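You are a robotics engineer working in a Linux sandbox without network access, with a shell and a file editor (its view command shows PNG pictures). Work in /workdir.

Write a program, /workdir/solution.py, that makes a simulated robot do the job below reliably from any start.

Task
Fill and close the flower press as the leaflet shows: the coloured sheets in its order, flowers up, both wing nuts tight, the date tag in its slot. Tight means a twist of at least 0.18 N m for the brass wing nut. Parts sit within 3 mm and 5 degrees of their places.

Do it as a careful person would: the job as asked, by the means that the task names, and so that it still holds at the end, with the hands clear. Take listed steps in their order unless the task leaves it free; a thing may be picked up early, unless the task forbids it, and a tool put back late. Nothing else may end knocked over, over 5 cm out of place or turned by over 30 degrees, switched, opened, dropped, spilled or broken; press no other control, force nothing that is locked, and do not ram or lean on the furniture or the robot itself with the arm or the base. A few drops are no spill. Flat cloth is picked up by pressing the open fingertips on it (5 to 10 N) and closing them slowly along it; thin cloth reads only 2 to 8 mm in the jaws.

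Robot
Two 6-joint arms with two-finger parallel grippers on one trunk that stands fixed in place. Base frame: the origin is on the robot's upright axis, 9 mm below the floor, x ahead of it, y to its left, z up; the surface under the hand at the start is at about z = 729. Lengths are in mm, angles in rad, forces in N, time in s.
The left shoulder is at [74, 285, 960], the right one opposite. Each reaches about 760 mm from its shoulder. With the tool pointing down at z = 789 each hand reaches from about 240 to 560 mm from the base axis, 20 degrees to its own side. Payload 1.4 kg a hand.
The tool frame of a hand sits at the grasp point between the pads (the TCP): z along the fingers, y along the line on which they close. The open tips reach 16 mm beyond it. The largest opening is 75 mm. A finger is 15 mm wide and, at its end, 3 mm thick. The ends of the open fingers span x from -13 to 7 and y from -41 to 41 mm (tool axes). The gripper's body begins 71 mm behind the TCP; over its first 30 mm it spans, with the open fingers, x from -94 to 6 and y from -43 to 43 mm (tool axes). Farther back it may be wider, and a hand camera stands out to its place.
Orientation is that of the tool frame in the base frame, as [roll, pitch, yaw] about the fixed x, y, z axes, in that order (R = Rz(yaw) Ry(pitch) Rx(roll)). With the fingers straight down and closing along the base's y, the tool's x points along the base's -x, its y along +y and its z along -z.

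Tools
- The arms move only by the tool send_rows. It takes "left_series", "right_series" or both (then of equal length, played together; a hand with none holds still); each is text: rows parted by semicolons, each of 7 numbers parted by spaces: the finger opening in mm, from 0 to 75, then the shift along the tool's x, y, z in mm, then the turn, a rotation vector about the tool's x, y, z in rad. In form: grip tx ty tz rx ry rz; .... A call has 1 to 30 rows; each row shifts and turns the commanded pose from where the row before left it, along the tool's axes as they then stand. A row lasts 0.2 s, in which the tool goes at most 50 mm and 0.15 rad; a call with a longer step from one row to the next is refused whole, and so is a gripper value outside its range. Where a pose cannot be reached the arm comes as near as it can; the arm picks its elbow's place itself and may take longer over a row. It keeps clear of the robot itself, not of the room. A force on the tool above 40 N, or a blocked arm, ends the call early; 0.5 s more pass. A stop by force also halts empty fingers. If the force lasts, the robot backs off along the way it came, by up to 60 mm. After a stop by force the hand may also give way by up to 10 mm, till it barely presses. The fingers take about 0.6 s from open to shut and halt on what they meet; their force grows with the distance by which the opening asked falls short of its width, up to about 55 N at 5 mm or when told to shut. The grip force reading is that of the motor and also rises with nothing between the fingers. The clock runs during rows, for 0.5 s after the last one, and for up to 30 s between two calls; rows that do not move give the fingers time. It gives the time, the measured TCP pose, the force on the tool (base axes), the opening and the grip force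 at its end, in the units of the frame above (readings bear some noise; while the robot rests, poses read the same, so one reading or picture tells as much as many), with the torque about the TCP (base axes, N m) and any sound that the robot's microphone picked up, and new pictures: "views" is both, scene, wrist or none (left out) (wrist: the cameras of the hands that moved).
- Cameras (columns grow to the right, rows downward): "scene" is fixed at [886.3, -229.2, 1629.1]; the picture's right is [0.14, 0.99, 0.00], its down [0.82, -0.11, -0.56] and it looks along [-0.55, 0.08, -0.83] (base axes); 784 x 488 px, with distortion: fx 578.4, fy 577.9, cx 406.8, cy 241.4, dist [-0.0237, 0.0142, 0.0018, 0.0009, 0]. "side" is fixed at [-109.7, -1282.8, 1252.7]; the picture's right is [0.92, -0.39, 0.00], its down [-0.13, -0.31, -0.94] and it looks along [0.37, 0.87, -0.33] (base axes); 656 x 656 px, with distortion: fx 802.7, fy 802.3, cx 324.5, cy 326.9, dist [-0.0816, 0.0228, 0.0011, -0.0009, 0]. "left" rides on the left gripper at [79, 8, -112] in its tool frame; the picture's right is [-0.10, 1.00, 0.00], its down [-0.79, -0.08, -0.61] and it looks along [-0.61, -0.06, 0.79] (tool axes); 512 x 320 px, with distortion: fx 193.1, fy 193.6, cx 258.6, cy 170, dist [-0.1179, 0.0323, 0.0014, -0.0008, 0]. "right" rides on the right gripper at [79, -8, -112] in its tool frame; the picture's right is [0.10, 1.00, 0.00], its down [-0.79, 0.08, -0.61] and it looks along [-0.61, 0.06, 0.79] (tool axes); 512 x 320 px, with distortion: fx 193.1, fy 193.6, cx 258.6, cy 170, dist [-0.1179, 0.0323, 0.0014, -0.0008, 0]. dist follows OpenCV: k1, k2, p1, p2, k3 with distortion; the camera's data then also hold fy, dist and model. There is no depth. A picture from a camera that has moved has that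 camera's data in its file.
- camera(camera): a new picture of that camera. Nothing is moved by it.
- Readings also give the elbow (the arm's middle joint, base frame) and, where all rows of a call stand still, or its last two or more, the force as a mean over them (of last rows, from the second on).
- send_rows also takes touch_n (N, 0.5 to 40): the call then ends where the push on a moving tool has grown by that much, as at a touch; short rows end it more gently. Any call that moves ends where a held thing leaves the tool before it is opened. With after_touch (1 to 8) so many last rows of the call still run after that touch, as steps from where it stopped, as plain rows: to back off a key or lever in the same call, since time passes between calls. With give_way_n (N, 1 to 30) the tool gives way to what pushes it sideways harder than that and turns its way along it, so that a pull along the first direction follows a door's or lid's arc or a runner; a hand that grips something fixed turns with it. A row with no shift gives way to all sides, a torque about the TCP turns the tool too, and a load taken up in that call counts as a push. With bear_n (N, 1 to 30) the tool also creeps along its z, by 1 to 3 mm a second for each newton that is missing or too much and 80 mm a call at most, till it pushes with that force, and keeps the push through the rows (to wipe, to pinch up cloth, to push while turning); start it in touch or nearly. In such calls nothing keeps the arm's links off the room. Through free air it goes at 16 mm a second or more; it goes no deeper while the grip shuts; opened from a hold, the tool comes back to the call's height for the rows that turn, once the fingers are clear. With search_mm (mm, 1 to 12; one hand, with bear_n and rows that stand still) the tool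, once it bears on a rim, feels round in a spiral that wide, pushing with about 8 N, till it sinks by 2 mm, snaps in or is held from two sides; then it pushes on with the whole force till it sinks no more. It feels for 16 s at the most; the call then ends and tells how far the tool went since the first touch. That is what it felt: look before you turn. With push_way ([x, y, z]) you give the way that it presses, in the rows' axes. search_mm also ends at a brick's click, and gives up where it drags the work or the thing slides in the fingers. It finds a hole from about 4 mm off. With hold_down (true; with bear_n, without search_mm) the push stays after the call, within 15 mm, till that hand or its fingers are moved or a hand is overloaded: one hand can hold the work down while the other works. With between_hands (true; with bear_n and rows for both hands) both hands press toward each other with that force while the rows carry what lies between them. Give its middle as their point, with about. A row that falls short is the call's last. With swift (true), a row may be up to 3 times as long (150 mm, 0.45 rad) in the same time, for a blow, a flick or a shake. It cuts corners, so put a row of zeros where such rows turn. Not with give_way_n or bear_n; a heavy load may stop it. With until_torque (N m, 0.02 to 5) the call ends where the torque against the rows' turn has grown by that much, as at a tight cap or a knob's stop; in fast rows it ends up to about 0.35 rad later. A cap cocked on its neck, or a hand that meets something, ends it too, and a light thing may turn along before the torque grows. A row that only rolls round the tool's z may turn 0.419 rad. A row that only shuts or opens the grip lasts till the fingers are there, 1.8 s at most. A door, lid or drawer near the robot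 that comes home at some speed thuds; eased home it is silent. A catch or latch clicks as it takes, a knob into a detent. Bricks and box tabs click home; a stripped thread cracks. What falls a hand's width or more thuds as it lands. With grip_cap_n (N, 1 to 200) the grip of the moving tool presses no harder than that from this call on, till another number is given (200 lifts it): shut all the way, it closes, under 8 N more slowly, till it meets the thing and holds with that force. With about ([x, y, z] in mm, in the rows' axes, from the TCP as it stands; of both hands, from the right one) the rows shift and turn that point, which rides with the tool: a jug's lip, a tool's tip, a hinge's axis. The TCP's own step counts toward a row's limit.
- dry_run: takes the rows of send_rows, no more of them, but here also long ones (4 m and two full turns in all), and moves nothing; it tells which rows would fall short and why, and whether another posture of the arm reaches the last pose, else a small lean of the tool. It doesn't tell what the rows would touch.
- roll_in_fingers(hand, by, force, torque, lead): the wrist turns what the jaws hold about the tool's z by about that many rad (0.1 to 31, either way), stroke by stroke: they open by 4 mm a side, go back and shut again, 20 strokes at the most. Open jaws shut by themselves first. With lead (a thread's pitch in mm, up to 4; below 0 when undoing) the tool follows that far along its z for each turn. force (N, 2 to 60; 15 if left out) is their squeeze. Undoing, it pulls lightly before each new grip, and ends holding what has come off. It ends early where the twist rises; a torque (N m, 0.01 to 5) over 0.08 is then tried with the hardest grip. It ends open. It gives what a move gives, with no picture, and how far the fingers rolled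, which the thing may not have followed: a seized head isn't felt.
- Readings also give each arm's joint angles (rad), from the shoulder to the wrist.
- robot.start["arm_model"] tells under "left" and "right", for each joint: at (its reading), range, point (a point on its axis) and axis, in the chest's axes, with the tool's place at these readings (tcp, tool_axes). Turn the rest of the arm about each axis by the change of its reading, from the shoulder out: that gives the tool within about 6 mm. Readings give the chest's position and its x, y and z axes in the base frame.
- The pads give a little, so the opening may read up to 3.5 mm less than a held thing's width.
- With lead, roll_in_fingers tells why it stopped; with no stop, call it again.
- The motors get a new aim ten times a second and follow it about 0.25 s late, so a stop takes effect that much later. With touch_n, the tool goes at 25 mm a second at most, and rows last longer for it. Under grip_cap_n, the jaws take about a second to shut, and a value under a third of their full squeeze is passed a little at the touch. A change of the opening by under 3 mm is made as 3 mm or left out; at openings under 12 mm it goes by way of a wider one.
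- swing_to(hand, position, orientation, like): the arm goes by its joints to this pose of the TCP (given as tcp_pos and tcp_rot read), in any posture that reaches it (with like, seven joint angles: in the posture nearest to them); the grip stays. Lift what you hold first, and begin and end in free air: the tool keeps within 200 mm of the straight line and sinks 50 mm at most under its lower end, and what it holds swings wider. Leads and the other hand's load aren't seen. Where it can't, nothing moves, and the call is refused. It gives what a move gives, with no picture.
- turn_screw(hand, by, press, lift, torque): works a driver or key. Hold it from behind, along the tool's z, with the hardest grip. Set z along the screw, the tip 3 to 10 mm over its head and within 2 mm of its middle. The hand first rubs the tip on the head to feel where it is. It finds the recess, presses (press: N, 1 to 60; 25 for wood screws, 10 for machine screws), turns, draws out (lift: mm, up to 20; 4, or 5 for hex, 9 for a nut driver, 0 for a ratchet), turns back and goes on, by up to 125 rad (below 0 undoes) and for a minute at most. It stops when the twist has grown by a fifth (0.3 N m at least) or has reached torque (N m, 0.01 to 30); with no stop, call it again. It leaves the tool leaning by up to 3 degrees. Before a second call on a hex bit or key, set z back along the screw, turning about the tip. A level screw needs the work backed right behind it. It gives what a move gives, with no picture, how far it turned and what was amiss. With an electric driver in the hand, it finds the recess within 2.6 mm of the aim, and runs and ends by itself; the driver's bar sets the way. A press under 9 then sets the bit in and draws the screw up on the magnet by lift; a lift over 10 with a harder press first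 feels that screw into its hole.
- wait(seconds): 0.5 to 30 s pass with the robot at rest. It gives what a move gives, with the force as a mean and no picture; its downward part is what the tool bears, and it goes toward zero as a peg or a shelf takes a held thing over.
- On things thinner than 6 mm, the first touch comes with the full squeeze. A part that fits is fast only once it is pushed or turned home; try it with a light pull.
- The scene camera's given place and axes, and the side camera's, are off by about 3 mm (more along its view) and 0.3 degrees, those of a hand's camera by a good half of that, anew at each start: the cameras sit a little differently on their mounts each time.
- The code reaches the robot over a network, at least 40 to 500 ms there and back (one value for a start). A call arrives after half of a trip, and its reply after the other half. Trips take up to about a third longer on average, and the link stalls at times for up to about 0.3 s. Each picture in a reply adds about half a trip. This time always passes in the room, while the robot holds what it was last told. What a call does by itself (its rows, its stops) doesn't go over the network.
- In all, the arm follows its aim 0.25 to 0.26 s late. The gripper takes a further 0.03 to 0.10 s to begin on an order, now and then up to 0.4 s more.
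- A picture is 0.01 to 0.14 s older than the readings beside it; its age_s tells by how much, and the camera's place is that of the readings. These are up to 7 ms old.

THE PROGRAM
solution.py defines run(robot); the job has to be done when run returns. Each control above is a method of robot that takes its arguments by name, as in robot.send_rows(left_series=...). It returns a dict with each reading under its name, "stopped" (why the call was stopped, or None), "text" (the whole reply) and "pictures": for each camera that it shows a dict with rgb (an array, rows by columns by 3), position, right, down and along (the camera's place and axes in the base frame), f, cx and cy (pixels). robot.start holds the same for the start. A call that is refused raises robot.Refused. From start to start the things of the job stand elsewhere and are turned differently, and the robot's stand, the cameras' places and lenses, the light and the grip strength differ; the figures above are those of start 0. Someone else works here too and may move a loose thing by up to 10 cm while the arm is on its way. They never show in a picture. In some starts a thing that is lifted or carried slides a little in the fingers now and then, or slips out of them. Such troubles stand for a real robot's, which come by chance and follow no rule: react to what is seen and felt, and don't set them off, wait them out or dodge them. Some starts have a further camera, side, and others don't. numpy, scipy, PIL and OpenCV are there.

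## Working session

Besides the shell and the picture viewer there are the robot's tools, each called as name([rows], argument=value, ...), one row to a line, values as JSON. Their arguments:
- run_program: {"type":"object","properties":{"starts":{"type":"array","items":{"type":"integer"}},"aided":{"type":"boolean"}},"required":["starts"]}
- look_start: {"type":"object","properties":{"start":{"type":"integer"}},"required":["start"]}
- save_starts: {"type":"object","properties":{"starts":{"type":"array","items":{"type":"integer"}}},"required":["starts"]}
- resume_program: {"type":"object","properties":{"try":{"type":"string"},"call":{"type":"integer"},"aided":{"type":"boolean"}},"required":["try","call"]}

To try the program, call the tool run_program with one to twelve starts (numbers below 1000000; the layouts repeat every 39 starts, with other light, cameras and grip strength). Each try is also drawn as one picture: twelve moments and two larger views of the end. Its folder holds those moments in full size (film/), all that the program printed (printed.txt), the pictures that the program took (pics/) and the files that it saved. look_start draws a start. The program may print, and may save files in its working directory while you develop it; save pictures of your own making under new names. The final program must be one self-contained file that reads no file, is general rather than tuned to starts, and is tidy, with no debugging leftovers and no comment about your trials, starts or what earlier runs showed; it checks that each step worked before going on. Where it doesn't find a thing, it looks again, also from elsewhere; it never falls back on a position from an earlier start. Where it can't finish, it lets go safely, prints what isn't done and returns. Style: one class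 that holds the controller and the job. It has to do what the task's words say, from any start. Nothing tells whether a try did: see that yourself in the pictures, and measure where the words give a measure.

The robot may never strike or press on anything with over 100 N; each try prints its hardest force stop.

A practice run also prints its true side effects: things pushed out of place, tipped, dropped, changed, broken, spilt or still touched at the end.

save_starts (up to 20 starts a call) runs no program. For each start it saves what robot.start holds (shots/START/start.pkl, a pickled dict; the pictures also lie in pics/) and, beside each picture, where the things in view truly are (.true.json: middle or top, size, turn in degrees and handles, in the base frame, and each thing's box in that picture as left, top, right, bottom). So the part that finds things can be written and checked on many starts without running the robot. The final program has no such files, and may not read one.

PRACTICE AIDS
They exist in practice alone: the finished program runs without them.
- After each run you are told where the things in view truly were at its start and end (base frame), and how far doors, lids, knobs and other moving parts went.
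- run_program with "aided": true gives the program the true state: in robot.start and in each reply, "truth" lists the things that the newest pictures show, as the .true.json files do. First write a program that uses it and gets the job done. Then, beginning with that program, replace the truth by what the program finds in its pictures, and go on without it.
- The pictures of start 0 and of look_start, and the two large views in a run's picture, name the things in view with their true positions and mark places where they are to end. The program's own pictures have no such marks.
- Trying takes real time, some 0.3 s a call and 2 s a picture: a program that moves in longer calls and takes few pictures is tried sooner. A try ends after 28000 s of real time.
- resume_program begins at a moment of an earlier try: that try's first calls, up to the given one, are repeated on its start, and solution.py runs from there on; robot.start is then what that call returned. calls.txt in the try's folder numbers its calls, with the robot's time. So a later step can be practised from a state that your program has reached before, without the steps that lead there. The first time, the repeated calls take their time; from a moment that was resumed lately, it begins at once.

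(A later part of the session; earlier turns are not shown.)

View /workdir/v/m.png

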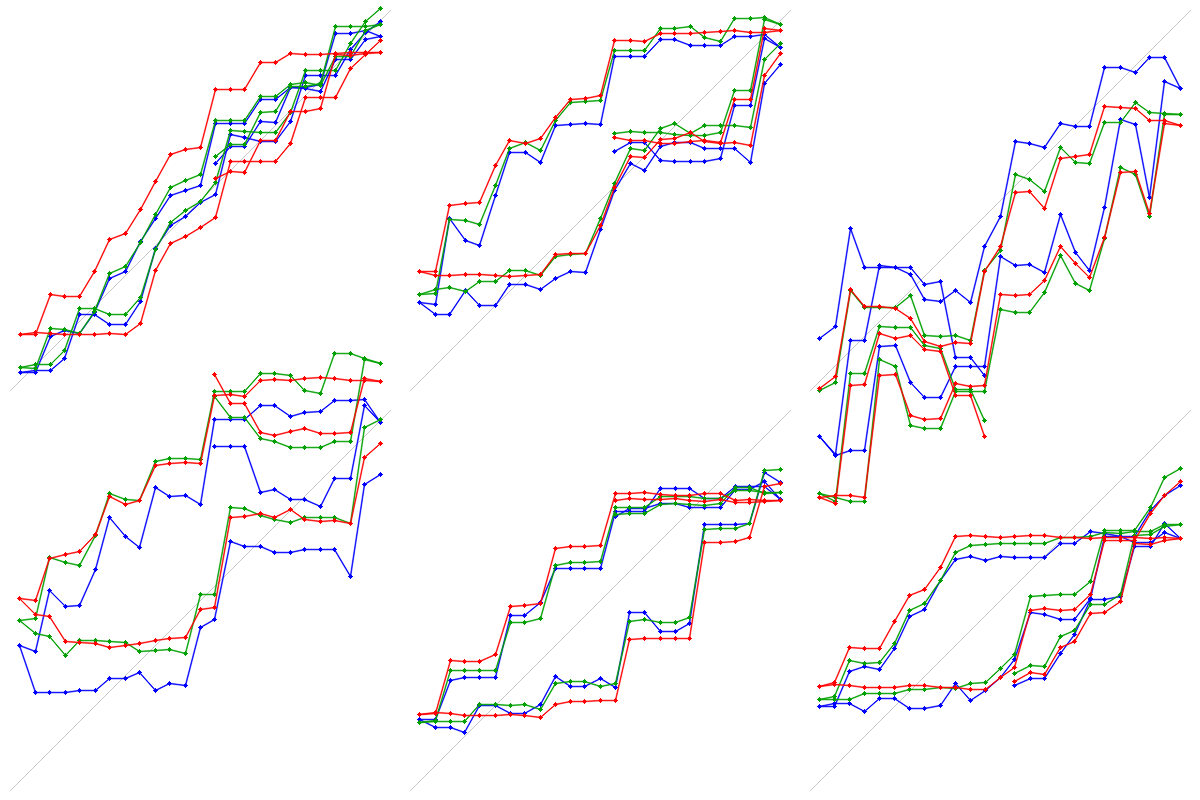

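```bash
cd /workdir && wc -l src/* dev/* && cat src/a_geom.py src/b_vision.py
```

```text
     119 src/a_geom.py
     191 src/b_vision.py
     172 src/c_kit.py
     244 src/d_ctrl.py
       4 src/z_run.py
     726 dev/_all.py
      63 dev/ba.py
      48 dev/ba2.py
      14 dev/boot.py
       4 dev/build.sh
       7 dev/crop.py
      46 dev/exp2.py
      40 dev/exp3.py
      11 dev/exp4.py
      23 dev/fing.py
      66 dev/fit0.py
      22 dev/geo0.py
      13 dev/hyst.py
      10 dev/lib.py
      16 dev/mont.py
      30 dev/rec.py
      19 dev/survey.py
      16 dev/survey2.py
      17 dev/t_tray.py
       3 dev/trays.pkl
  116539 dev/v004.pkl
  118463 total
"""Fills and closes the flower press.

All work is planned in the frame of the tray: its origin is under the middle of the press, on the
tray's top, with x away from the robot, y along the press and z up (mm). The arms' readings are too
rough for the fits, so each hand takes its true place from the edges that its camera sees.
"""
from types import SimpleNamespace

import cv2
import numpy as np
from scipy.optimize import least_squares
from scipy.spatial.transform import Rotation

inv, norm, rad = np.linalg.inv, np.linalg.norm, np.radians
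HANDS = ("left", "right")


# ---------------------------------------------------------------- rigid motions

def pose(shift=(0, 0, 0), turn=(0, 0, 0)):
    """A 4 x 4 pose from a shift and a turn (a matrix or a rotation vector)."""
    turn = np.asarray(turn, float)
    out = np.eye(4)
    out[:3, :3] = turn if turn.ndim == 2 else cv2.Rodrigues(turn)[0]
    out[:3, 3] = shift
    return out


def flat(x, y, z, yaw=0.0):
    return pose((x, y, z), (0, 0, yaw))


def carry(frame, points):
    return np.asarray(points, float) @ frame[:3, :3].T + frame[:3, 3]


def turn_of(frame):
    return Rotation.from_matrix(frame[:3, :3]).as_rotvec()


def yaw_of(frame):
    return np.arctan2(frame[1, 0] - frame[0, 1], frame[0, 0] + frame[1, 1])


def tilt_of(frame):
    return np.arccos(np.clip(frame[2, 2], -1, 1))


def wrap(angle, period=2 * np.pi):
    return (angle + period / 2) % period - period / 2


def gap(goal, now):
    """The shift and the turn, both in the outer axes, that lead from one pose to another."""
    return np.r_[goal[:3, 3] - now[:3, 3], turn_of(goal[:3, :3] @ now[:3, :3].T)]


def nudge(frame, step):
    """A pose shifted, and turned about its own origin, in the outer axes."""
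    step = np.r_[step, np.zeros(6 - len(step))]
    return pose(frame[:3, 3] + step[:3], cv2.Rodrigues(step[3:])[0] @ frame[:3, :3])


def raised(frame, height):
    return nudge(frame, (0, 0, height))


def at_height(frame, z):
    return raised(frame, z - frame[2, 3])


def hand_down(place, yaw, pitch=0.0, lean=0.0):
    """A tool pose with the fingers down. At yaw 0 the camera is on the robot's side; pitch turns
    about the closing line and lowers the camera, lean lowers the finger on the tool's +y side."""
    return pose(place, Rotation.from_euler("ZXY", [yaw, -lean, np.pi - pitch]).as_matrix())


# ---------------------------------------------------------------- arm kinematics

def arm_chain(model, chest):
    keep = [i for i, axis in enumerate(model["axis"]) if norm(axis) > 0.5]
    axes = np.array(model["axis"], float)[keep] @ chest[:3, :3].T
    tool = pose(model["tcp"], Rotation.from_matrix(np.transpose(model["tool_axes"])).as_matrix())
    return SimpleNamespace(
        keep=keep, axes=axes / norm(axes, axis=1)[:, None], tool=chest @ tool,
        points=carry(chest, np.array(model["point"])[keep]),
        at=np.array(model["at"])[keep], limits=np.array(model["range"])[keep])


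def forward(chain, joints):
    """The tool's pose and the arm's Jacobian at these joint angles."""
    frame, axes, points = np.eye(4), [], []
    for axis, point, angle in zip(chain.axes, chain.points, joints - chain.at):
        axes.append(frame[:3, :3] @ axis)
        points.append(carry(frame, point))
        turn = cv2.Rodrigues(axis * angle)[0]
        frame = frame @ pose(point - turn @ point, turn)
    frame = frame @ chain.tool
    return frame, np.c_[np.cross(axes, frame[:3, 3] - points), axes].T


def joints_for(chain, goal):
    """Joint angles of the elbow-up posture at a tool pose (base frame), or None. Limits aside."""
    out = goal[:3, 3] - 200 * goal[:3, 2] - 43 * goal[:3, 0] - chain.points[0]
    heading = np.arctan2(out[1], out[0])
    roll = wrap(np.arctan2(-goal[0, 1], goal[1, 1]) - heading)
    joints = np.array([heading * chain.axes[0, 2], 0.6, 1.5, 1.0, 1.57,
                       roll * np.sign(chain.axes[5] @ -chain.tool[:3, 2])])
    scale = np.array([1, 1, 1, 200, 200, 200.0])
    for _ in range(25):
        frame, jacobian = forward(chain, joints)
        miss = gap(goal, frame) * scale
        if norm(miss) < 0.05:
            return joints
        jacobian = jacobian * scale[:, None]
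        step = np.linalg.solve(jacobian.T @ jacobian + 20 * np.eye(6), jacobian.T @ miss)
        joints = joints + step * min(1, 0.5 / abs(step).max())
        joints[2] = max(joints[2], 0.3)
    return None


# ---------------------------------------------------------------- pictures and edges

# Pictures are balanced so that the tray is of this grey; colours are given relative to it.
GREY = 60.0
COLOURS = {"wood": (1.58, 1.07, 0.78), "pale": (1.58, 1.28, 1.0), "yellow": (1.68, 1.48, 0.67),
           "green": (1.21, 1.53, 1.0), "pink": (1.74, 1.07, 1.39), "blue": (1.05, 1.33, 1.67),
           "red": (1.7, 0.3, 0.7), "brass": (1.5, 1.1, 0.1), "light": (1.5, 1.5, 1.5),
           "dark": (0.3, 0.3, 0.3)}


def view_of(picture):
    rgb = np.asarray(picture["rgb"], np.float32)
    free = np.zeros(rgb.shape[:2], np.float32)
    free[4:-4, 4:-4] = 1
    axes = np.transpose([picture["right"], picture["down"], picture["along"]])
    return SimpleNamespace(
        rgb=rgb, smooth=cv2.GaussianBlur(rgb, (0, 0), 0.7), free=free,
        pose=pose(picture["position"], Rotation.from_matrix(axes).as_matrix()),
        focal=np.array([picture["f"], picture.get("fy", picture["f"])]),
        centre=np.array([picture["cx"], picture["cy"]]),
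        lens=np.array(picture.get("dist", np.zeros(5)), float))


def balance(view, grey):
    """Scales the colours so that this one becomes the tray's standard grey."""
    gain = (GREY / np.maximum(grey, 3)).astype(np.float32)
    view.rgb, view.smooth = view.rgb * gain, view.smooth * gain


def project(view, points):
    """Pixels of points; those behind the camera or far to its side go off the picture."""
    local = (np.asarray(points, float) - view.pose[:3, 3]) @ view.pose[:3, :3]
    depth = np.maximum(local[..., 2], np.hypot(local[..., 0], local[..., 1]) / 2.6 + 1e-6)
    x, y = local[..., 0] / depth, local[..., 1] / depth
    k1, k2, p1, p2, k3 = view.lens
    r = x * x + y * y
    gain = 1 + r * (k1 + r * (k2 + r * k3))
    return np.stack([x * gain + 2 * p1 * x * y + p2 * (r + 2 * x * x),
                     y * gain + p1 * (r + 2 * y * y) + 2 * p2 * x * y], -1) * view.focal + view.centre


def on_level(view, pixels, z):
    """Where the rays through these pixels meet the level z."""
    matrix = np.array([[view.focal[0], 0, view.centre[0]], [0, view.focal[1], view.centre[1]], [0, 0, 1]])
    plain = cv2.undistortPointsIter(np.reshape(pixels, (-1, 1, 2)).astype(float), matrix, view.lens,
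                                    None, None, (cv2.TERM_CRITERIA_COUNT, 20, 0))[:, 0]
    rays = np.c_[plain, np.ones(len(plain))] @ view.pose[:3, :3].T
    return view.pose[:3, 3] + rays * (z - view.pose[2, 3]) / np.minimum(rays[:, 2:], -1e-3)


def sample(image, pixels):
    shape = pixels.shape[:-1]
    grid = np.clip(pixels, -9, 9999).astype(np.float32).reshape(shape[0], -1, 2)
    return cv2.remap(image, grid, None, cv2.INTER_LINEAR).reshape(shape + image.shape[2:])


def edge_line(points, colour, side=0.0, face=(0, 0, 1), step=4.0, trim=1.5):
    """Samples along the rim of a face, which lies to the left of the line. A row holds the place,
    the tangent, the outward way, the colour contrast and the height of the wall under the rim."""
    contrast = np.array(COLOURS[colour]) - 0.9
    points, rows = np.asarray(points, float), []
    for a, b in zip(points[:-1], points[1:]):
        length = norm(b - a)
        along = (b - a) / length
        count = max(1, int((length - 2 * trim) / step + 0.437))
        for s in trim + (np.arange(count) + 0.5) / count * (length - 2 * trim):
            rows.append(np.r_[a + along * s, along, np.cross(along, face), contrast / norm(contrast), side])
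    return np.array(rows)


def level_line(points, z, colour, side=0.0, **spacing):
    return edge_line([(x, y, z) for x, y in points], colour, side, **spacing)


def rectangle(x0, x1, y0, y1):
    return [(x1, y0), (x1, y1), (x0, y1), (x0, y0), (x1, y0)]


def circle(radius, count, x=0.0, y=0.0):
    angles = np.linspace(0, 2 * np.pi, count + 1)
    return np.c_[np.cos(angles), np.sin(angles)] * radius / np.cos(np.pi / count) + (x, y)


def carry_edges(frame, edges):
    out = edges.copy()
    out[:, :9] = (edges[:, :9].reshape(-1, 3) @ frame[:3, :3].T).reshape(-1, 9)
    out[:, :3] += frame[:3, 3]
    return out


def hidden_by(eye, points, frame, low, high):
    """Which points a box hides from the eye."""
    start = carry(inv(frame), eye)
    ray = carry(inv(frame), points) - start + 1e-9
    a, b = (low - start) / ray, (high - start) / ray
    enter, leave = np.minimum(a, b).max(1), np.maximum(a, b).min(1)
    return (enter < leave) & (enter < 1) & (leave > 0)


def edge_pixels(view, edges):
    """Pixels and outward normals of edge samples, how far each is to be trusted, and its flow: the
    pixels that it goes along its normal for each mm along x, y and z."""
    pixels = project(view, edges[:, :3])
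    slope = np.stack([project(view, edges[:, :3] + 0.01 * axis) - pixels for axis in np.eye(3)], 2) * 100
    along = np.einsum("nij,nj->ni", slope, edges[:, 3:6])
    length = norm(along, axis=1) + 1e-9
    normals = along[:, ::-1] * (1, -1) / length[:, None]
    normals *= np.sign(np.einsum("ni,nij,nj->n", normals, slope, edges[:, 6:9]))[:, None]
    flow = np.einsum("ni,nij->nj", normals, slope)
    wall = np.clip(-flow[:, 2] * edges[:, 12], 0, 3)
    trust = (sample(view.free, pixels) > 0.99) * np.minimum(length, 1) / (1 + wall ** 2)
    return pixels, normals, trust, flow


def edge_slopes(view, edges, pixels, normals, offsets):
    """How sharply each sample's colour ends, at offsets half a pixel apart along its normal."""
    offsets = np.r_[offsets[0] - 0.5, offsets, offsets[-1] + 0.5]
    line = pixels[:, None] + offsets[:, None] * normals[:, None]
    across = (normals[:, ::-1] * (1, -1))[:, None]
    colours = sum(sample(view.smooth, line + k * across) for k in (-1.2, 0, 1.2)) / 3
    level = (colours * edges[:, None, 9:12]).sum(2)
    return level[:, :-2] - level[:, 2:]


def edge_offsets(view, edges, pixels, normals, reach):
    """The offset and the strength (0 to 1) of the best edge near each sample."""
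    offsets = np.arange(-reach - 0.5, reach + 0.51, 0.5)
    slopes = edge_slopes(view, edges, pixels, normals, offsets)
    before, here, after = slopes[:, :-2], slopes[:, 1:-1], slopes[:, 2:]
    score = here * ((here >= before) & (here > after)) * np.exp(-0.5 * (offsets[1:-1] / reach) ** 2)
    best = np.arange(len(edges)), score.argmax(1)
    bend = np.minimum(before[best] - 2 * here[best] + after[best], -1e-6)
    fine = np.clip(0.25 * (before[best] - after[best]) / bend, -0.5, 0.5)
    return offsets[best[1] + 1] + fine, np.clip((score[best] - 2) / 6, 0, 1)


def about(pivot, step):
    """The motion that turns about a pivot and shifts."""
    return pose(np.add(pivot, step[:3]), step[3:6]) @ pose(np.negative(pivot))


def fit_edges(sights, pivot, spread, reaches=(6, 4, 2.5, 2, 2), start=np.zeros(6)):
    """Moves edges rigidly onto what (view, edges) pairs show. spread holds the standard deviations,
    or the covariance, of the shift and of the turn about the pivot."""
    spread = np.asarray(spread, float)
    prior = np.eye(7) / 0.1 ** 2
    prior[:6, :6] = inv(spread) if spread.ndim == 2 else np.diag(spread ** -2)
    state = np.r_[start, 0.0]  # The last entry is how far blur swells all outlines, in pixels.
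    for reach in reaches:
        motion, parts = about(pivot, state), []
        for view, edges in sights:
            if len(edges):
                edges = carry_edges(motion, edges)
                pixels, normals, trust, flow = edge_pixels(view, edges)
                offset, strength = edge_offsets(view, edges, pixels + state[6] * normals, normals, reach)
                lever = edges[:, :3] - pivot - state[:3]
                parts.append(np.c_[flow, np.cross(lever, flow), np.ones(len(flow)), offset, strength, trust])
        rows = np.vstack(parts + [np.zeros((1, 10))])
        jacobian, (offset, strength, trust) = rows[:, :7], rows[:, 7:].T
        step = np.zeros(7)
        for k in range(8):
            width = max(0.8, 0.6 * reach * 0.8 ** k)
            weight = trust * strength / (1 + ((offset - jacobian @ step) / width) ** 2) ** 2
            weight /= max(0.5, reach / 4) ** 2
            information = jacobian.T @ (jacobian * weight[:, None])
            step = np.linalg.solve(information + prior, jacobian.T @ (weight * offset) - prior @ state)
        state = state + step
    found = (trust * (strength > 0.1) * (abs(offset - jacobian @ step) < 1)).sum()
    return SimpleNamespace(step=state[:6], motion=about(pivot, state), found=found, seen=trust.sum(),
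                           share=found / max(trust.sum(), 1e-6), swell=state[6],
                           covariance=inv(information + prior)[:6, :6])


def best_start(sights, pivot, steps, reach):
    """Of some small steps, the one that lays the edges best onto the picture's."""
    score = np.zeros(len(steps))
    offsets = np.arange(-reach, reach + 0.1, 0.5)
    for view, edges in sights:
        pixels, normals, trust, flow = edge_pixels(view, edges)
        use = np.flatnonzero(trust > 0)
        use = use[::len(use) // 400 + 1]
        if len(use):
            slopes = np.clip(edge_slopes(view, edges[use], pixels[use], normals[use], offsets) - 2, 0, 8)
            slopes = cv2.GaussianBlur(slopes, (21, 1), 4)
            slopes[:, [0, -1]] = 0
            jacobian = np.c_[flow[use], np.cross(edges[use, :3] - pivot, flow[use])]
            index = np.clip(2 * (jacobian @ steps.T + reach) + 0.5, 0, len(offsets) - 1).astype(int)
            score += np.take_along_axis(slopes, index, 1).sum(0)
    return steps[score.argmax()]
```

```bash
cd /workdir && cat src/c_kit.py
```

```text
# ---------------------------------------------------------------- shapes of the kit and the hand

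RAIL_TOP, BASE_TOP, STUD_TOP, STUD_Y, TABLE = 10.0, 14.0, 74.3, 78.0, -9.0
TRAY_NEAR, TRAY_FAR, TRAY_SIDE = -178.0, 201.0, 348.0
RACK_X, RACK_Y = (-123.0, -33.0, 57.0, 147.0), 245.0
SIZES = {"spacer": (52, 180, 4), "sheet": (52, 180, 2.4), "top": (60, 200, 12), "base": (60, 200, BASE_TOP),
         "washer": (22, 22, 3), "nut": (13, 31, 15), "tag": (4, 34, 50)}
PLATES = ("spacer", "sheet", "top")
SHEET_COLOURS = ("yellow", "green", "pink", "blue")


def part_edges(kind, colour):
    z = SIZES[kind][2]
    if kind in ("spacer", "sheet"):
        end = np.array([(26, -90), (26, 90), (3.5, 90), (3.5, 74.5), (-3.5, 74.5), (-3.5, 90), (-26, 90)])
        return np.vstack([level_line(side * end, z, colour, z) for side in (1, -1)])
    if kind == "top":
        holes = [level_line(circle(3.4, 10, 0, y)[::-1], z, colour, trim=0) for y in (STUD_Y, -STUD_Y)]
        return np.vstack(holes + [level_line(rectangle(-30, 30, -100, 100), z, colour, z, trim=7),
                                  level_line(rectangle(-2.6, 2.6, -17.6, 17.6)[::-1], z, colour)])
    if kind == "base":
        return np.vstack([level_line([(30 * s, -66 * s), (30 * s, 66 * s)], z, colour, z) for s in (1, -1)])
    if kind == "washer":
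        return level_line(circle(11, 28), z, colour, z, trim=0)
    return np.zeros((0, 13))


def new_part(kind, colour, frame):
    half = np.array(SIZES[kind]) * (0.5, 0.5, 0)
    return SimpleNamespace(kind=kind, colour=colour, pose=frame, edges=part_edges(kind, colour),
                           low=-half, high=half + (0, 0, SIZES[kind][2]), state="loose",
                           name=f"{colour} sheet" if kind == "sheet" else kind)


def tray_edges():
    """What is fixed to the tray: its rims, the rails, the cradle of the press, the tag's holder."""
    lines = [level_line(rectangle(-122, -104, -24, 24), 10, "pale", 10),
             level_line([(TRAY_NEAR, 340), (TRAY_NEAR, -340)], 0, "light", 9, step=5),
             level_line([(TRAY_FAR, -340), (TRAY_FAR, 340)], 0, "light", 9, step=5)]
    cradle = np.array([(31, 70.5), (38.3, 70.5), (38.3, 108.3), (-38.3, 108.3), (-38.3, 70.5), (-31, 70.5)])
    for side in (1, -1):
        lines.append(level_line(side * cradle, 8, "pale", 8))
        lines.append(level_line(side * np.array([(-165, 348), (165, 348)]), 16, "pink", 16, step=6))
        lines.append(level_line(side * np.array([(165, 360), (-165, 360)]), 16, "pink", 16, step=6))
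        for near, far, y in ((-160, 184, -RACK_Y), (57, 195, 0), (-160, 184, RACK_Y)):
            y += 50 * side
            lines.append(level_line(rectangle(near, far, y - 4, y + 4), RAIL_TOP, "pale", 10))
    return np.vstack(lines)


FINGER_Z = (15, 8, 0, -10, -20, -30, -40, -50)
FINGER_THICKNESS = (1.9, 3.4, 4.85, 6.45, 9.95, 14.2, 18.3, 22.3)
FINGER_BACK = (-4.2, -10.6, -17.4, -24, -32, -48, -63, -82)
FINGER_FRONT, FINGER_TIP = 8.2, 16.0


def finger_edges(opening):
    """The fingers' outline as their own camera sees it (tool frame)."""
    lines = []
    for side in (1, -1):
        outer = [(FINGER_FRONT, side * (opening / 2 + t), z) for z, t in zip(FINGER_Z, FINGER_THICKNESS)]
        inner = [(x, side * (opening / 2 + 0.14), z) for z, x in zip(FINGER_Z[:4], FINGER_BACK)]
        lines.append(edge_line(outer, "dark", face=(-side, 0, 0), step=2, trim=0))
        if opening > 20:
            lines.append(edge_line(inner, "dark", face=(0, -1, 0), step=4, trim=0))
    return np.vstack(lines)


def finger_points(opening, side):
    """Corners of one finger (tool frame)."""
    rows = zip((FINGER_TIP,) + FINGER_Z[1:] + (-66,), FINGER_THICKNESS + (23,), FINGER_BACK + (-94,))
    return np.array([(x, side * (opening / 2 + y), z) for z, thickness, back in rows
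                     for x in (7.2, back) for y in (0, thickness)])


def box_points(low, high, step):
    axes = [np.linspace(a, b, int(np.ceil((b - a) / step)) + 1) for a, b in zip(low, high)]
    return np.stack(np.meshgrid(*axes, indexing="ij"), -1).reshape(-1, 3)


def blank(view, points, margin=3):
    """Marks what a convex body covers as not to be looked at."""
    hull = cv2.convexHull(np.clip(project(view, points), -2000, 2000).round().astype(np.int32))
    cv2.fillConvexPoly(view.free, hull, 0)
    if margin:
        cv2.polylines(view.free, [hull], True, 0, 2 * margin)


def blank_hand(view, tool, opening, margin=3):
    for side in (1, -1):
        corners = carry(tool, finger_points(opening, side))
        for first in range(0, len(corners) - 4, 4):
            blank(view, corners[first:first + 8], margin)
    blank(view, carry(tool, box_points((-94, -62, -105), (8, 62, -66), 40)), margin)


def tray_grey(view):
    """The median colour of the bare tray, or None if too little of it is in view."""
    points = box_points((-170, -340, 0), (195, 340, 0), 7)
    x, y = points[:, 0], abs(points[:, 1])
    points = points[((y > 115) & (y < 148)) | ((x < -48) & (y < 148)) | (x < -160) | (x > 185)]
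    pixels = project(view, points)
    colours = sample(view.smooth, pixels)[sample(view.free, pixels) > 0.99]
    return np.median(colours, 0) if len(colours) > 25 else None


def likeness(rgb, colour):
    """How near the hue of each pixel is to a colour's, from 0 to 1."""
    wanted = np.array(COLOURS[colour], np.float32)
    total = rgb.sum(-1, keepdims=True)
    off = norm((rgb + 2) / (total + 6) - wanted / wanted.sum(), axis=-1)
    return np.exp(-0.5 * (off / 0.04) ** 2) * np.clip(total[..., 0] / (2 * GREY), 0, 1)


def plan_of(view, low, high, z, step):
    """The picture as seen from straight above, on the level z: colours, what is in view, places."""
    x, y = np.meshgrid(np.arange(low[0], high[0], step), np.arange(low[1], high[1], step), indexing="ij")
    places = np.stack([x, y, np.full(x.shape, z)], -1)
    pixels = project(view, places)
    return sample(view.smooth, pixels), sample(view.free, pixels) > 0.99, places


def rack_places():
    """Where the kit's flat parts are laid out: (kind, pose)."""
    places = [(kind, x, y) for x in RACK_X for kind, y in (("spacer", RACK_Y), ("sheet", -RACK_Y))]
    return [(kind, flat(x, y, RAIL_TOP)) for kind, x, y in places + [("spacer", 85, 0), ("top", 167, 0)]]


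def colour_on(view, frame, z):
    """How much a plate at this pose looks like wood and like each of the sheets."""
    pixels = project(view, carry(frame, box_points((-20, -70, z), (20, 70, z), 5)))
    colours, free = sample(view.smooth, pixels), sample(view.free, pixels)
    return np.array([(likeness(colours, name) * free).mean() for name in ("wood",) + SHEET_COLOURS])


def find_tray(picture, level):
    """The tray's pose in the base frame from one fixed camera, and how many edges bear it out."""
    view, step = view_of(picture), 5.0
    colours, free, places = plan_of(view, (-100, -750), (950, 700), level + RAIL_TOP, step)
    middle = free & (abs(places[..., 0] - 450) < 250) & (abs(places[..., 1]) < 400)
    if middle.sum() < 100:
        return None, 0
    grey = np.median(colours[middle] / (colours[middle].mean(1, keepdims=True) + 1), 0)
    colours = colours * (GREY / grey / np.median(colours[middle])).astype(np.float32)
    tint = norm(colours - colours.mean(2, keepdims=True), axis=2) + 0.3 * colours.mean(2)
    blur = lambda image: cv2.GaussianBlur(image.astype(np.float32), (0, 0), 5)
    tint = np.clip(tint - blur(tint * free) / (blur(free) + 1e-3), -8, 8) * free
    plates = rack_places() + [("base", flat(0, 0, 0))]
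    guesses = []
    for yaw in rad(np.arange(-30, 31, 2)):
        pattern = np.zeros((121, 161), np.float32)
        for kind, frame in plates:
            corners = np.array(SIZES[kind]) / 2 * [(1, 1, 0), (1, -1, 0), (-1, -1, 0), (-1, 1, 0)]
            corners = carry(flat(0, 0, 0, yaw) @ frame, corners)[:, 1::-1] / step + (80, 60)
            cv2.fillConvexPoly(pattern, corners.round().astype(np.int32), 1)
        score = cv2.matchTemplate(tint.astype(np.float32), pattern - blur(pattern), cv2.TM_CCORR)
        row, column = np.unravel_index(score.argmax(), score.shape)
        guesses.append((score.max(), flat(*places[row + 60, column + 80, :2], level, yaw)))
    tray = max(guesses, key=lambda guess: guess[0])[1]
    view.pose = inv(tray) @ view.pose
    grey = tray_grey(view)
    if grey is None:
        return None, 0
    balance(view, grey)
    names = ("wood",) + SHEET_COLOURS
    edges = [carry_edges(frame, part_edges(kind, names[colour_on(view, frame, 3).argmax()]))
             for kind, frame in plates]
    fit = fit_edges([(view, np.vstack(edges + [tray_edges()]))], np.zeros(3),
                    (15, 15, 15, 1e-4, 1e-4, 0.05), (6, 6, 4, 2.5, 2, 2))
    return tray @ fit.motion, fit.found * (fit.share > 0.4)
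```

```bash
cd /workdir && cat src/d_ctrl.py src/z_run.py dev/build.sh dev/rec.py dev/boot.py
```

```text
# ---------------------------------------------------------------- the controller and the job

SAFE_Z = 118.0
# Standard deviations of what a hand's true pose has beyond its reading: the joints' zeros, an offset
# of the tool, an offset of the whole arm, sag with reach, and a rest that changes as the arm moves.
ERROR_SPREAD = np.r_[0.02, 0.02, 0.03, 0.05, 0.05, 0.05, [2] * 3, [0.02] * 3, [6] * 3, [0.01] * 3,
                     [0.01] * 3, [0.9] * 3, [0.006] * 3]


class FlowerPress:
    def __init__(self, robot):
        self.robot, self.reply = robot, robot.start
        self.random = np.random.default_rng(1)
        self.tray = np.eye(4)
        self.fixed = tray_edges()
        self.parts = []
        self.arms = [self.new_arm(name) for name in HANDS]

    def new_arm(self, name):
        start = self.robot.start
        chest = pose(start["chest position"], np.transpose(start["chest axes"]))
        arm = SimpleNamespace(
            name=name, side=1 if name == "left" else -1, chain=arm_chain(start["arm_model"][name], chest),
            error=np.zeros(len(ERROR_SPREAD)), doubt=np.diag(ERROR_SPREAD ** 2), joints=None,
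            friction=np.array([[-1.0], [1.0]]) * [0.002, 0.005, 0.005, 0.008, 0.005, 0.007],
            held=None, hold=None, view=None, parked=False)
        self.take_readings(arm)
        arm.aim, arm.grip = arm.read, min(arm.opening, 75.0)
        arm.told_mount = arm.mount = inv(arm.read) @ view_of(start["pictures"][name]).pose
        return arm

    # ------------------------------------------------------------ where a hand truly is

    def take_readings(self, arm):
        reading = lambda key: np.array(self.reply[f"{arm.name}_{key}"], float)
        arm.read = pose(reading("tcp_pos"), Rotation.from_euler("xyz", reading("tcp_rot")).as_matrix())
        arm.opening, arm.force, arm.torque = float(reading("opening")), reading("contact_force"), reading("torque")
        joints = reading("joint angles")[arm.chain.keep]
        if arm.joints is not None:
            keep = np.ones(len(arm.error))
            keep[-6:] = np.exp(-np.sqrt(norm(joints - arm.joints) / 0.4))
            arm.error = arm.error * keep
            arm.doubt = arm.doubt * np.outer(keep, keep) + np.diag((1 - keep ** 2) * ERROR_SPREAD ** 2)
        arm.joints = joints

    def error_map(self, arm, joints):
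        """How each of the arm's error terms shifts and turns the tool (tray axes)."""
        tool, jacobian = forward(arm.chain, joints)
        whole = np.eye(6)
        whole[:3, 3:] = np.cross(np.eye(3), tool[:3, 3] - self.tray[:3, 3]).T
        reach = norm((tool[:3, 3] - arm.chain.points[0])[:2]) / 200 - 2
        terms = np.c_[jacobian, np.kron(np.eye(2), tool[:3, :3]), whole, jacobian[:, 1:4] * reach]
        return np.c_[np.kron(np.eye(2), self.tray[:3, :3].T) @ terms, np.eye(6)]

    def where(self, arm):
        return nudge(inv(self.tray) @ arm.read, self.error_map(arm, arm.joints) @ arm.error)

    def reading_for(self, arm, goal):
        """The reading at which the tool truly is at the goal."""
        joints = joints_for(arm.chain, self.tray @ goal)
        return self.tray @ nudge(goal, -self.error_map(arm, arm.joints if joints is None else joints) @ arm.error)

    # ------------------------------------------------------------ motion

    def send(self, arm, aims, grip=None, **options):
        """Plays one row for each aim (base frame). Returns why it stopped early, or None."""
        grips = np.broadcast_to(np.clip(arm.grip if grip is None else grip, 0, 75), len(aims))
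        for first in range(0, len(aims), 30):
            rows, aim = [], arm.aim
            for goal, opening in zip(aims[first:first + 30], grips[first:]):
                step, aim = inv(aim) @ goal, goal
                rows.append(" ".join(f"{v:.5f}" for v in (opening, *step[:3, 3], *turn_of(step))))
            self.reply = self.robot.send_rows(**{f"{arm.name}_series": "; ".join(rows)}, **options)
            self.take_readings(arm)
            arm.aim, arm.grip = aim, float(opening)
            if self.reply["stopped"]:
                arm.aim = arm.read
                return self.reply["stopped"]
        return None

    @staticmethod
    def line(start, end, speed, turn_speed=0.6):
        step = gap(end, start)
        count = int(max(norm(step[:3]) / speed, norm(step[3:]) / turn_speed) / 0.2) + 1
        return [nudge(start, step * (k + 1) / count) for k in range(count)]

    def move(self, arm, *goals, speed=120, rest=0, **options):
        """Goes in straight lines through the goals."""
        aims = [arm.aim]
        for goal in goals:
            aims += self.line(aims[-1], self.reading_for(arm, goal), speed)
        return self.send(arm, aims[1:] + aims[-1:] * rest, **options)

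    def ease(self, arm, goal, speed=25, rest=2, **options):
        """A short exact move: each joint is aimed beyond its goal by what its friction holds back."""
        jacobian = forward(arm.chain, arm.joints)[1]
        scale = np.array([1, 1, 1, 200, 200, 200.0])
        scaled = jacobian * scale[:, None]
        to_joints = np.linalg.solve(scaled.T @ scaled + 10 * np.eye(6), scaled.T) * scale
        start, end = arm.read, self.reading_for(arm, goal)
        needed, lead = to_joints @ gap(end, start), to_joints @ gap(arm.aim, start)
        way = (needed > 0).astype(int), np.arange(6)
        lead = np.clip(lead, *arm.friction)
        lead += (arm.friction[way] - lead) * np.clip(abs(needed) / 0.001, 0, 1)
        aims = [nudge(aim, jacobian @ lead) for aim in self.line(start, end, speed, 0.3)]
        stopped = self.send(arm, aims + aims[-1:] * rest, **options)
        if not stopped and rest:
            went = np.sign(needed) * (to_joints @ gap(arm.read, start))
            left = np.clip(to_joints @ gap(arm.aim, arm.read), -0.025, 0.025)
            told = (went > 0.001) | (np.sign(needed) * (left - arm.friction[way]) > 0.001)
            arm.friction[way] += 0.6 * told * (left - arm.friction[way])
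        return stopped

    def settle(self, arm, goal, within=0.5, tries=4, **options):
        for _ in range(tries):
            miss = gap(goal, self.where(arm))
            if norm(miss[:3]) < within and norm(miss[3:]) < within / 50:
                break
            self.ease(arm, goal, **options)

    def set_grip(self, arm, opening, force=200, rest=0):
        self.send(arm, [arm.aim] * (1 + rest), opening, grip_cap_n=force)

    def margin(self, arm, tool):
        """How far (rad) the arm is from its limits at this pose; below zero if it can't get there."""
        joints = joints_for(arm.chain, self.reading_for(arm, tool))
        if joints is None:
            return -1.0
        return min((joints - arm.chain.limits[:, 0]).min(), (arm.chain.limits[:, 1] - joints).min(),
                   (joints[2] - 0.42) / 2)

    def above(self, arm, tool, z):
        """This pose lifted to the level z, and drawn toward the shoulder as far as reach asks."""
        tool = at_height(tool, max(z, tool[2, 3]))
        inward = carry(inv(self.tray), arm.chain.points[0])[:2] - tool[:2, 3]
        for distance in range(0, 50, 8):
            drawn = nudge(tool, distance * inward / norm(inward))
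            if self.margin(arm, drawn) > 0.01:
                return drawn
        return tool

    def travel(self, arm, goal, grip=None, rest=2):
        """Goes up, over everything on the tray and down to the goal."""
        for other in self.arms:
            if other is not arm and not other.parked:
                self.park(other)
        self.cross(arm, goal, grip, rest)
        arm.parked = False

    def cross(self, arm, goal, grip, rest):
        now = self.where(arm)
        level = SAFE_Z + (30 if arm.held and arm.held.kind == "tag" else 0)
        lifted = self.above(arm, now, min(now[2, 3] + 25, level))
        stations = [self.reading_for(arm, station) for station in
                    (lifted, self.above(arm, now, level), self.above(arm, goal, level), goal)]
        speed = 150 if arm.held else 220
        aims = self.line(arm.aim, stations[0], 70) + self.line(*stations[:2], speed)
        rising = len(aims)
        ends = [joints_for(arm.chain, station) for station in stations[1:3]]
        if all(end is not None for end in ends):
            count = int(abs(ends[1] - ends[0]).max() / 0.5) + 1
            for k in range(1, count):
                between = forward(arm.chain, ends[0] + (ends[1] - ends[0]) * k / count)[0]
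                lowest = min(stations[1][2, 3], stations[2][2, 3])
                aims += self.line(aims[-1], at_height(between, max(between[2, 3], lowest)), speed, 0.72)
        aims += self.line(aims[-1], stations[2], speed, 0.72)
        if goal[2, 3] < level:
            aims += aims[-1:] + self.line(*stations[2:], 110)
        aims += aims[-1:] * rest
        grips = [arm.grip] * rising + [arm.grip if grip is None else grip] * (len(aims) - rising)
        if self.send(arm, aims, grips):
            raise RuntimeError(f"the {arm.name} arm was stopped on its way")

    def park(self, arm):
        home = inv(self.tray) @ hand_down((270, 300 * arm.side, self.tray[2, 3] + 200), 0)
        home[1, 3] = 300 if arm.side > 0 else min(home[1, 3], -330)
        self.cross(arm, home, None, 0)
        arm.parked = True

    # ------------------------------------------------------------ looking

    def in_view(self, view, edges, but=None):
        """Those of the edges that no part hides."""
        for part in self.parts:
            if part is not but and part.state != "lost" and len(edges):
                margin = (2, 2, 0) if part.state != "held" else (3, 3, 2)
                edges = edges[~hidden_by(view.pose[:3, 3], edges[:, :3], part.pose,
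                                         part.low - margin + (0, 0, 0.3), part.high + margin)]
        return edges

    def edges_of(self, view, part):
        return self.in_view(view, carry_edges(part.pose, part.edges), part)

    def place_view(self, arm, view):
        tool = self.where(arm)
        view.pose, view.tool = tool @ arm.mount, tool
        if arm.held:
            arm.held.pose = tool @ arm.hold

    def look(self, arm):
        """Takes a picture with a hand's camera and corrects the hand's pose by it."""
        view = arm.view = view_of(self.robot.camera(camera=arm.name)["pictures"][arm.name])
        arm.read, view.opening = view.pose @ inv(arm.told_mount), arm.opening
        self.place_view(arm, view)
        blank_hand(view, view.tool, arm.opening, 7 if arm.mount is arm.told_mount else 2)
        grey = tray_grey(view)
        balance(view, np.median(view.rgb, (0, 1)) if grey is None else grey)
        terms = self.error_map(arm, arm.joints)
        doubt = terms @ arm.doubt @ terms.T
        still = [part for part in self.parts if part.state in ("loose", "placed")]
        sights = [(view, np.vstack([self.in_view(view, self.fixed)] + [self.edges_of(view, p) for p in still]))]
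        pivot = view.tool[:3, 3]
        fit = fit_edges(sights, pivot, 9 * doubt)
        if fit.share < 0.8:
            wide = doubt + np.diag([3, 3, 3, 0.015, 0.015, 0.015]) ** 2
            start = best_start(sights, pivot, self.random.multivariate_normal(np.zeros(6), wide, 8000), 60)
            fit = max(fit, fit_edges(sights, pivot, 9 * wide, (10, 6, 4, 2.5, 2, 2), start), key=lambda f: f.found)
        view.fit, view.sure = fit, fit.share > 0.55 and fit.found > 25
        if view.sure:
            noise = fit.covariance + np.diag([0.1, 0.1, 0.15, 0.001, 0.001, 0.0005]) ** 2
            gain = arm.doubt @ terms.T @ inv(doubt + noise)
            arm.error = arm.error + gain @ gap(inv(fit.motion) @ view.tool, view.tool)
            arm.doubt = arm.doubt - gain @ terms @ arm.doubt
            self.place_view(arm, view)
        return view

    def fit_part(self, part, views, spread, reaches=(6, 4, 2.5, 2, 2), pivot=None):
        pivot = part.pose[:3, 3] if pivot is None else pivot
        return fit_edges([(view, self.edges_of(view, part)) for view in views], pivot, spread, reaches)

    def calibrate(self, arm, views):
        """Finds how the camera sits on the hand from the fingers' outline."""
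        sights = []
        for view in views:
            bare = SimpleNamespace(**{**vars(view), "pose": arm.mount, "free": np.ones_like(view.free)})
            sights.append((bare, finger_edges(view.opening)))
        fit = fit_edges(sights, np.zeros(3), (2, 2, 2, 1e-4, 1e-4, 1e-4), (8, 6, 4, 2.5, 2, 2))
        if fit.share < 0.3:
            raise RuntimeError(f"the {arm.name} camera doesn't show its fingers")
        arm.mount = inv(fit.motion) @ arm.mount
        arm.error[6:9] += fit.step[:3]
        return fit


def run(robot):
    FlowerPress(robot).run()
#!/bin/bash
cd /workdir
if [ "$1" = final ]; then cat src/[a-z]_*.py > solution.py; else cat src/[a-z]_*.py dev/rec.py "$@" > solution.py; fi
python3 -m py_compile solution.py && wc -l solution.py


# ---- development only
import pickle, time, traceback
np.set_printoptions(precision=2, suppress=True, linewidth=200)
def g6(a, b=np.eye(4)):
    d = gap(a, b); d[3:] = np.degrees(d[3:]); return d
def _strip(r):
    r = dict(r); r['pictures'] = {k: {a: b for a, b in p.items() if a != 'rgb'} for k, p in r.get('pictures', {}).items()}; return r
class Rec:
    def __init__(s, robot):
        s.r = robot; s.start = robot.start; s.Refused = robot.Refused; s.log = [('start', {}, _strip(robot.start))]; s.n = 0; s.spent = 0
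    def __getattr__(s, name):
        def call(**kw):
            s.n += 1; t = time.time()
            try: r = getattr(s.r, name)(**kw)
            except s.Refused as e:
                s.log.append((name, kw, str(e))); raise
            s.spent += time.time() - t
            s.log.append((name, kw, _strip(r)))
            if r.get('stopped'): print('  STOP', s.n, r['stopped'])
            return r
        return call
_run = run
def run(robot):
    r = Rec(robot); t = time.time()
    try: globals().get('experiment', _run)(r)
    except Exception: traceback.print_exc(); print(traceback.format_exc()[-900:])
    finally:
        pickle.dump(r.log, open('log.pkl', 'wb')); print('calls', r.n, 'real %.0f s, of it robot %.0f s' % (time.time() - t, r.spent))
def L(s,arm,tag=''):
    b=s.where(arm);r=arm.read;v=s.look(arm);f=v.fit
    return v
def boot(robot):
    s=FlowerPress(robot)
    s.tray,n=find_tray(robot.start['pictures']['scene'],730)
    for k,f in rack_places(): s.parts.append(new_part(k,'wood' if k!='sheet' else SHEET_COLOURS[RACK_X.index(f[0,3])],f))
    s.parts+=[new_part('base','wood',flat(0,0,0)),new_part('tag','red',flat(-113,0,0))]+[new_part('washer','brass',flat(-113,y,9)) for y in(55,-55)]
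    for arm in s.arms:
        V=[]
        for (x,y,z,yaw),g in (((-60,230,190,0),75),((-30,245,125,70),40),((-70,80,125,0),10)):
            s.travel(arm,hand_down((x,y*arm.side,z),rad(yaw*arm.side)),g);V.append(L(s,arm,arm.name))
        f=s.calibrate(arm,V);print('mount',f.step[:3],f.share)
    return s
```

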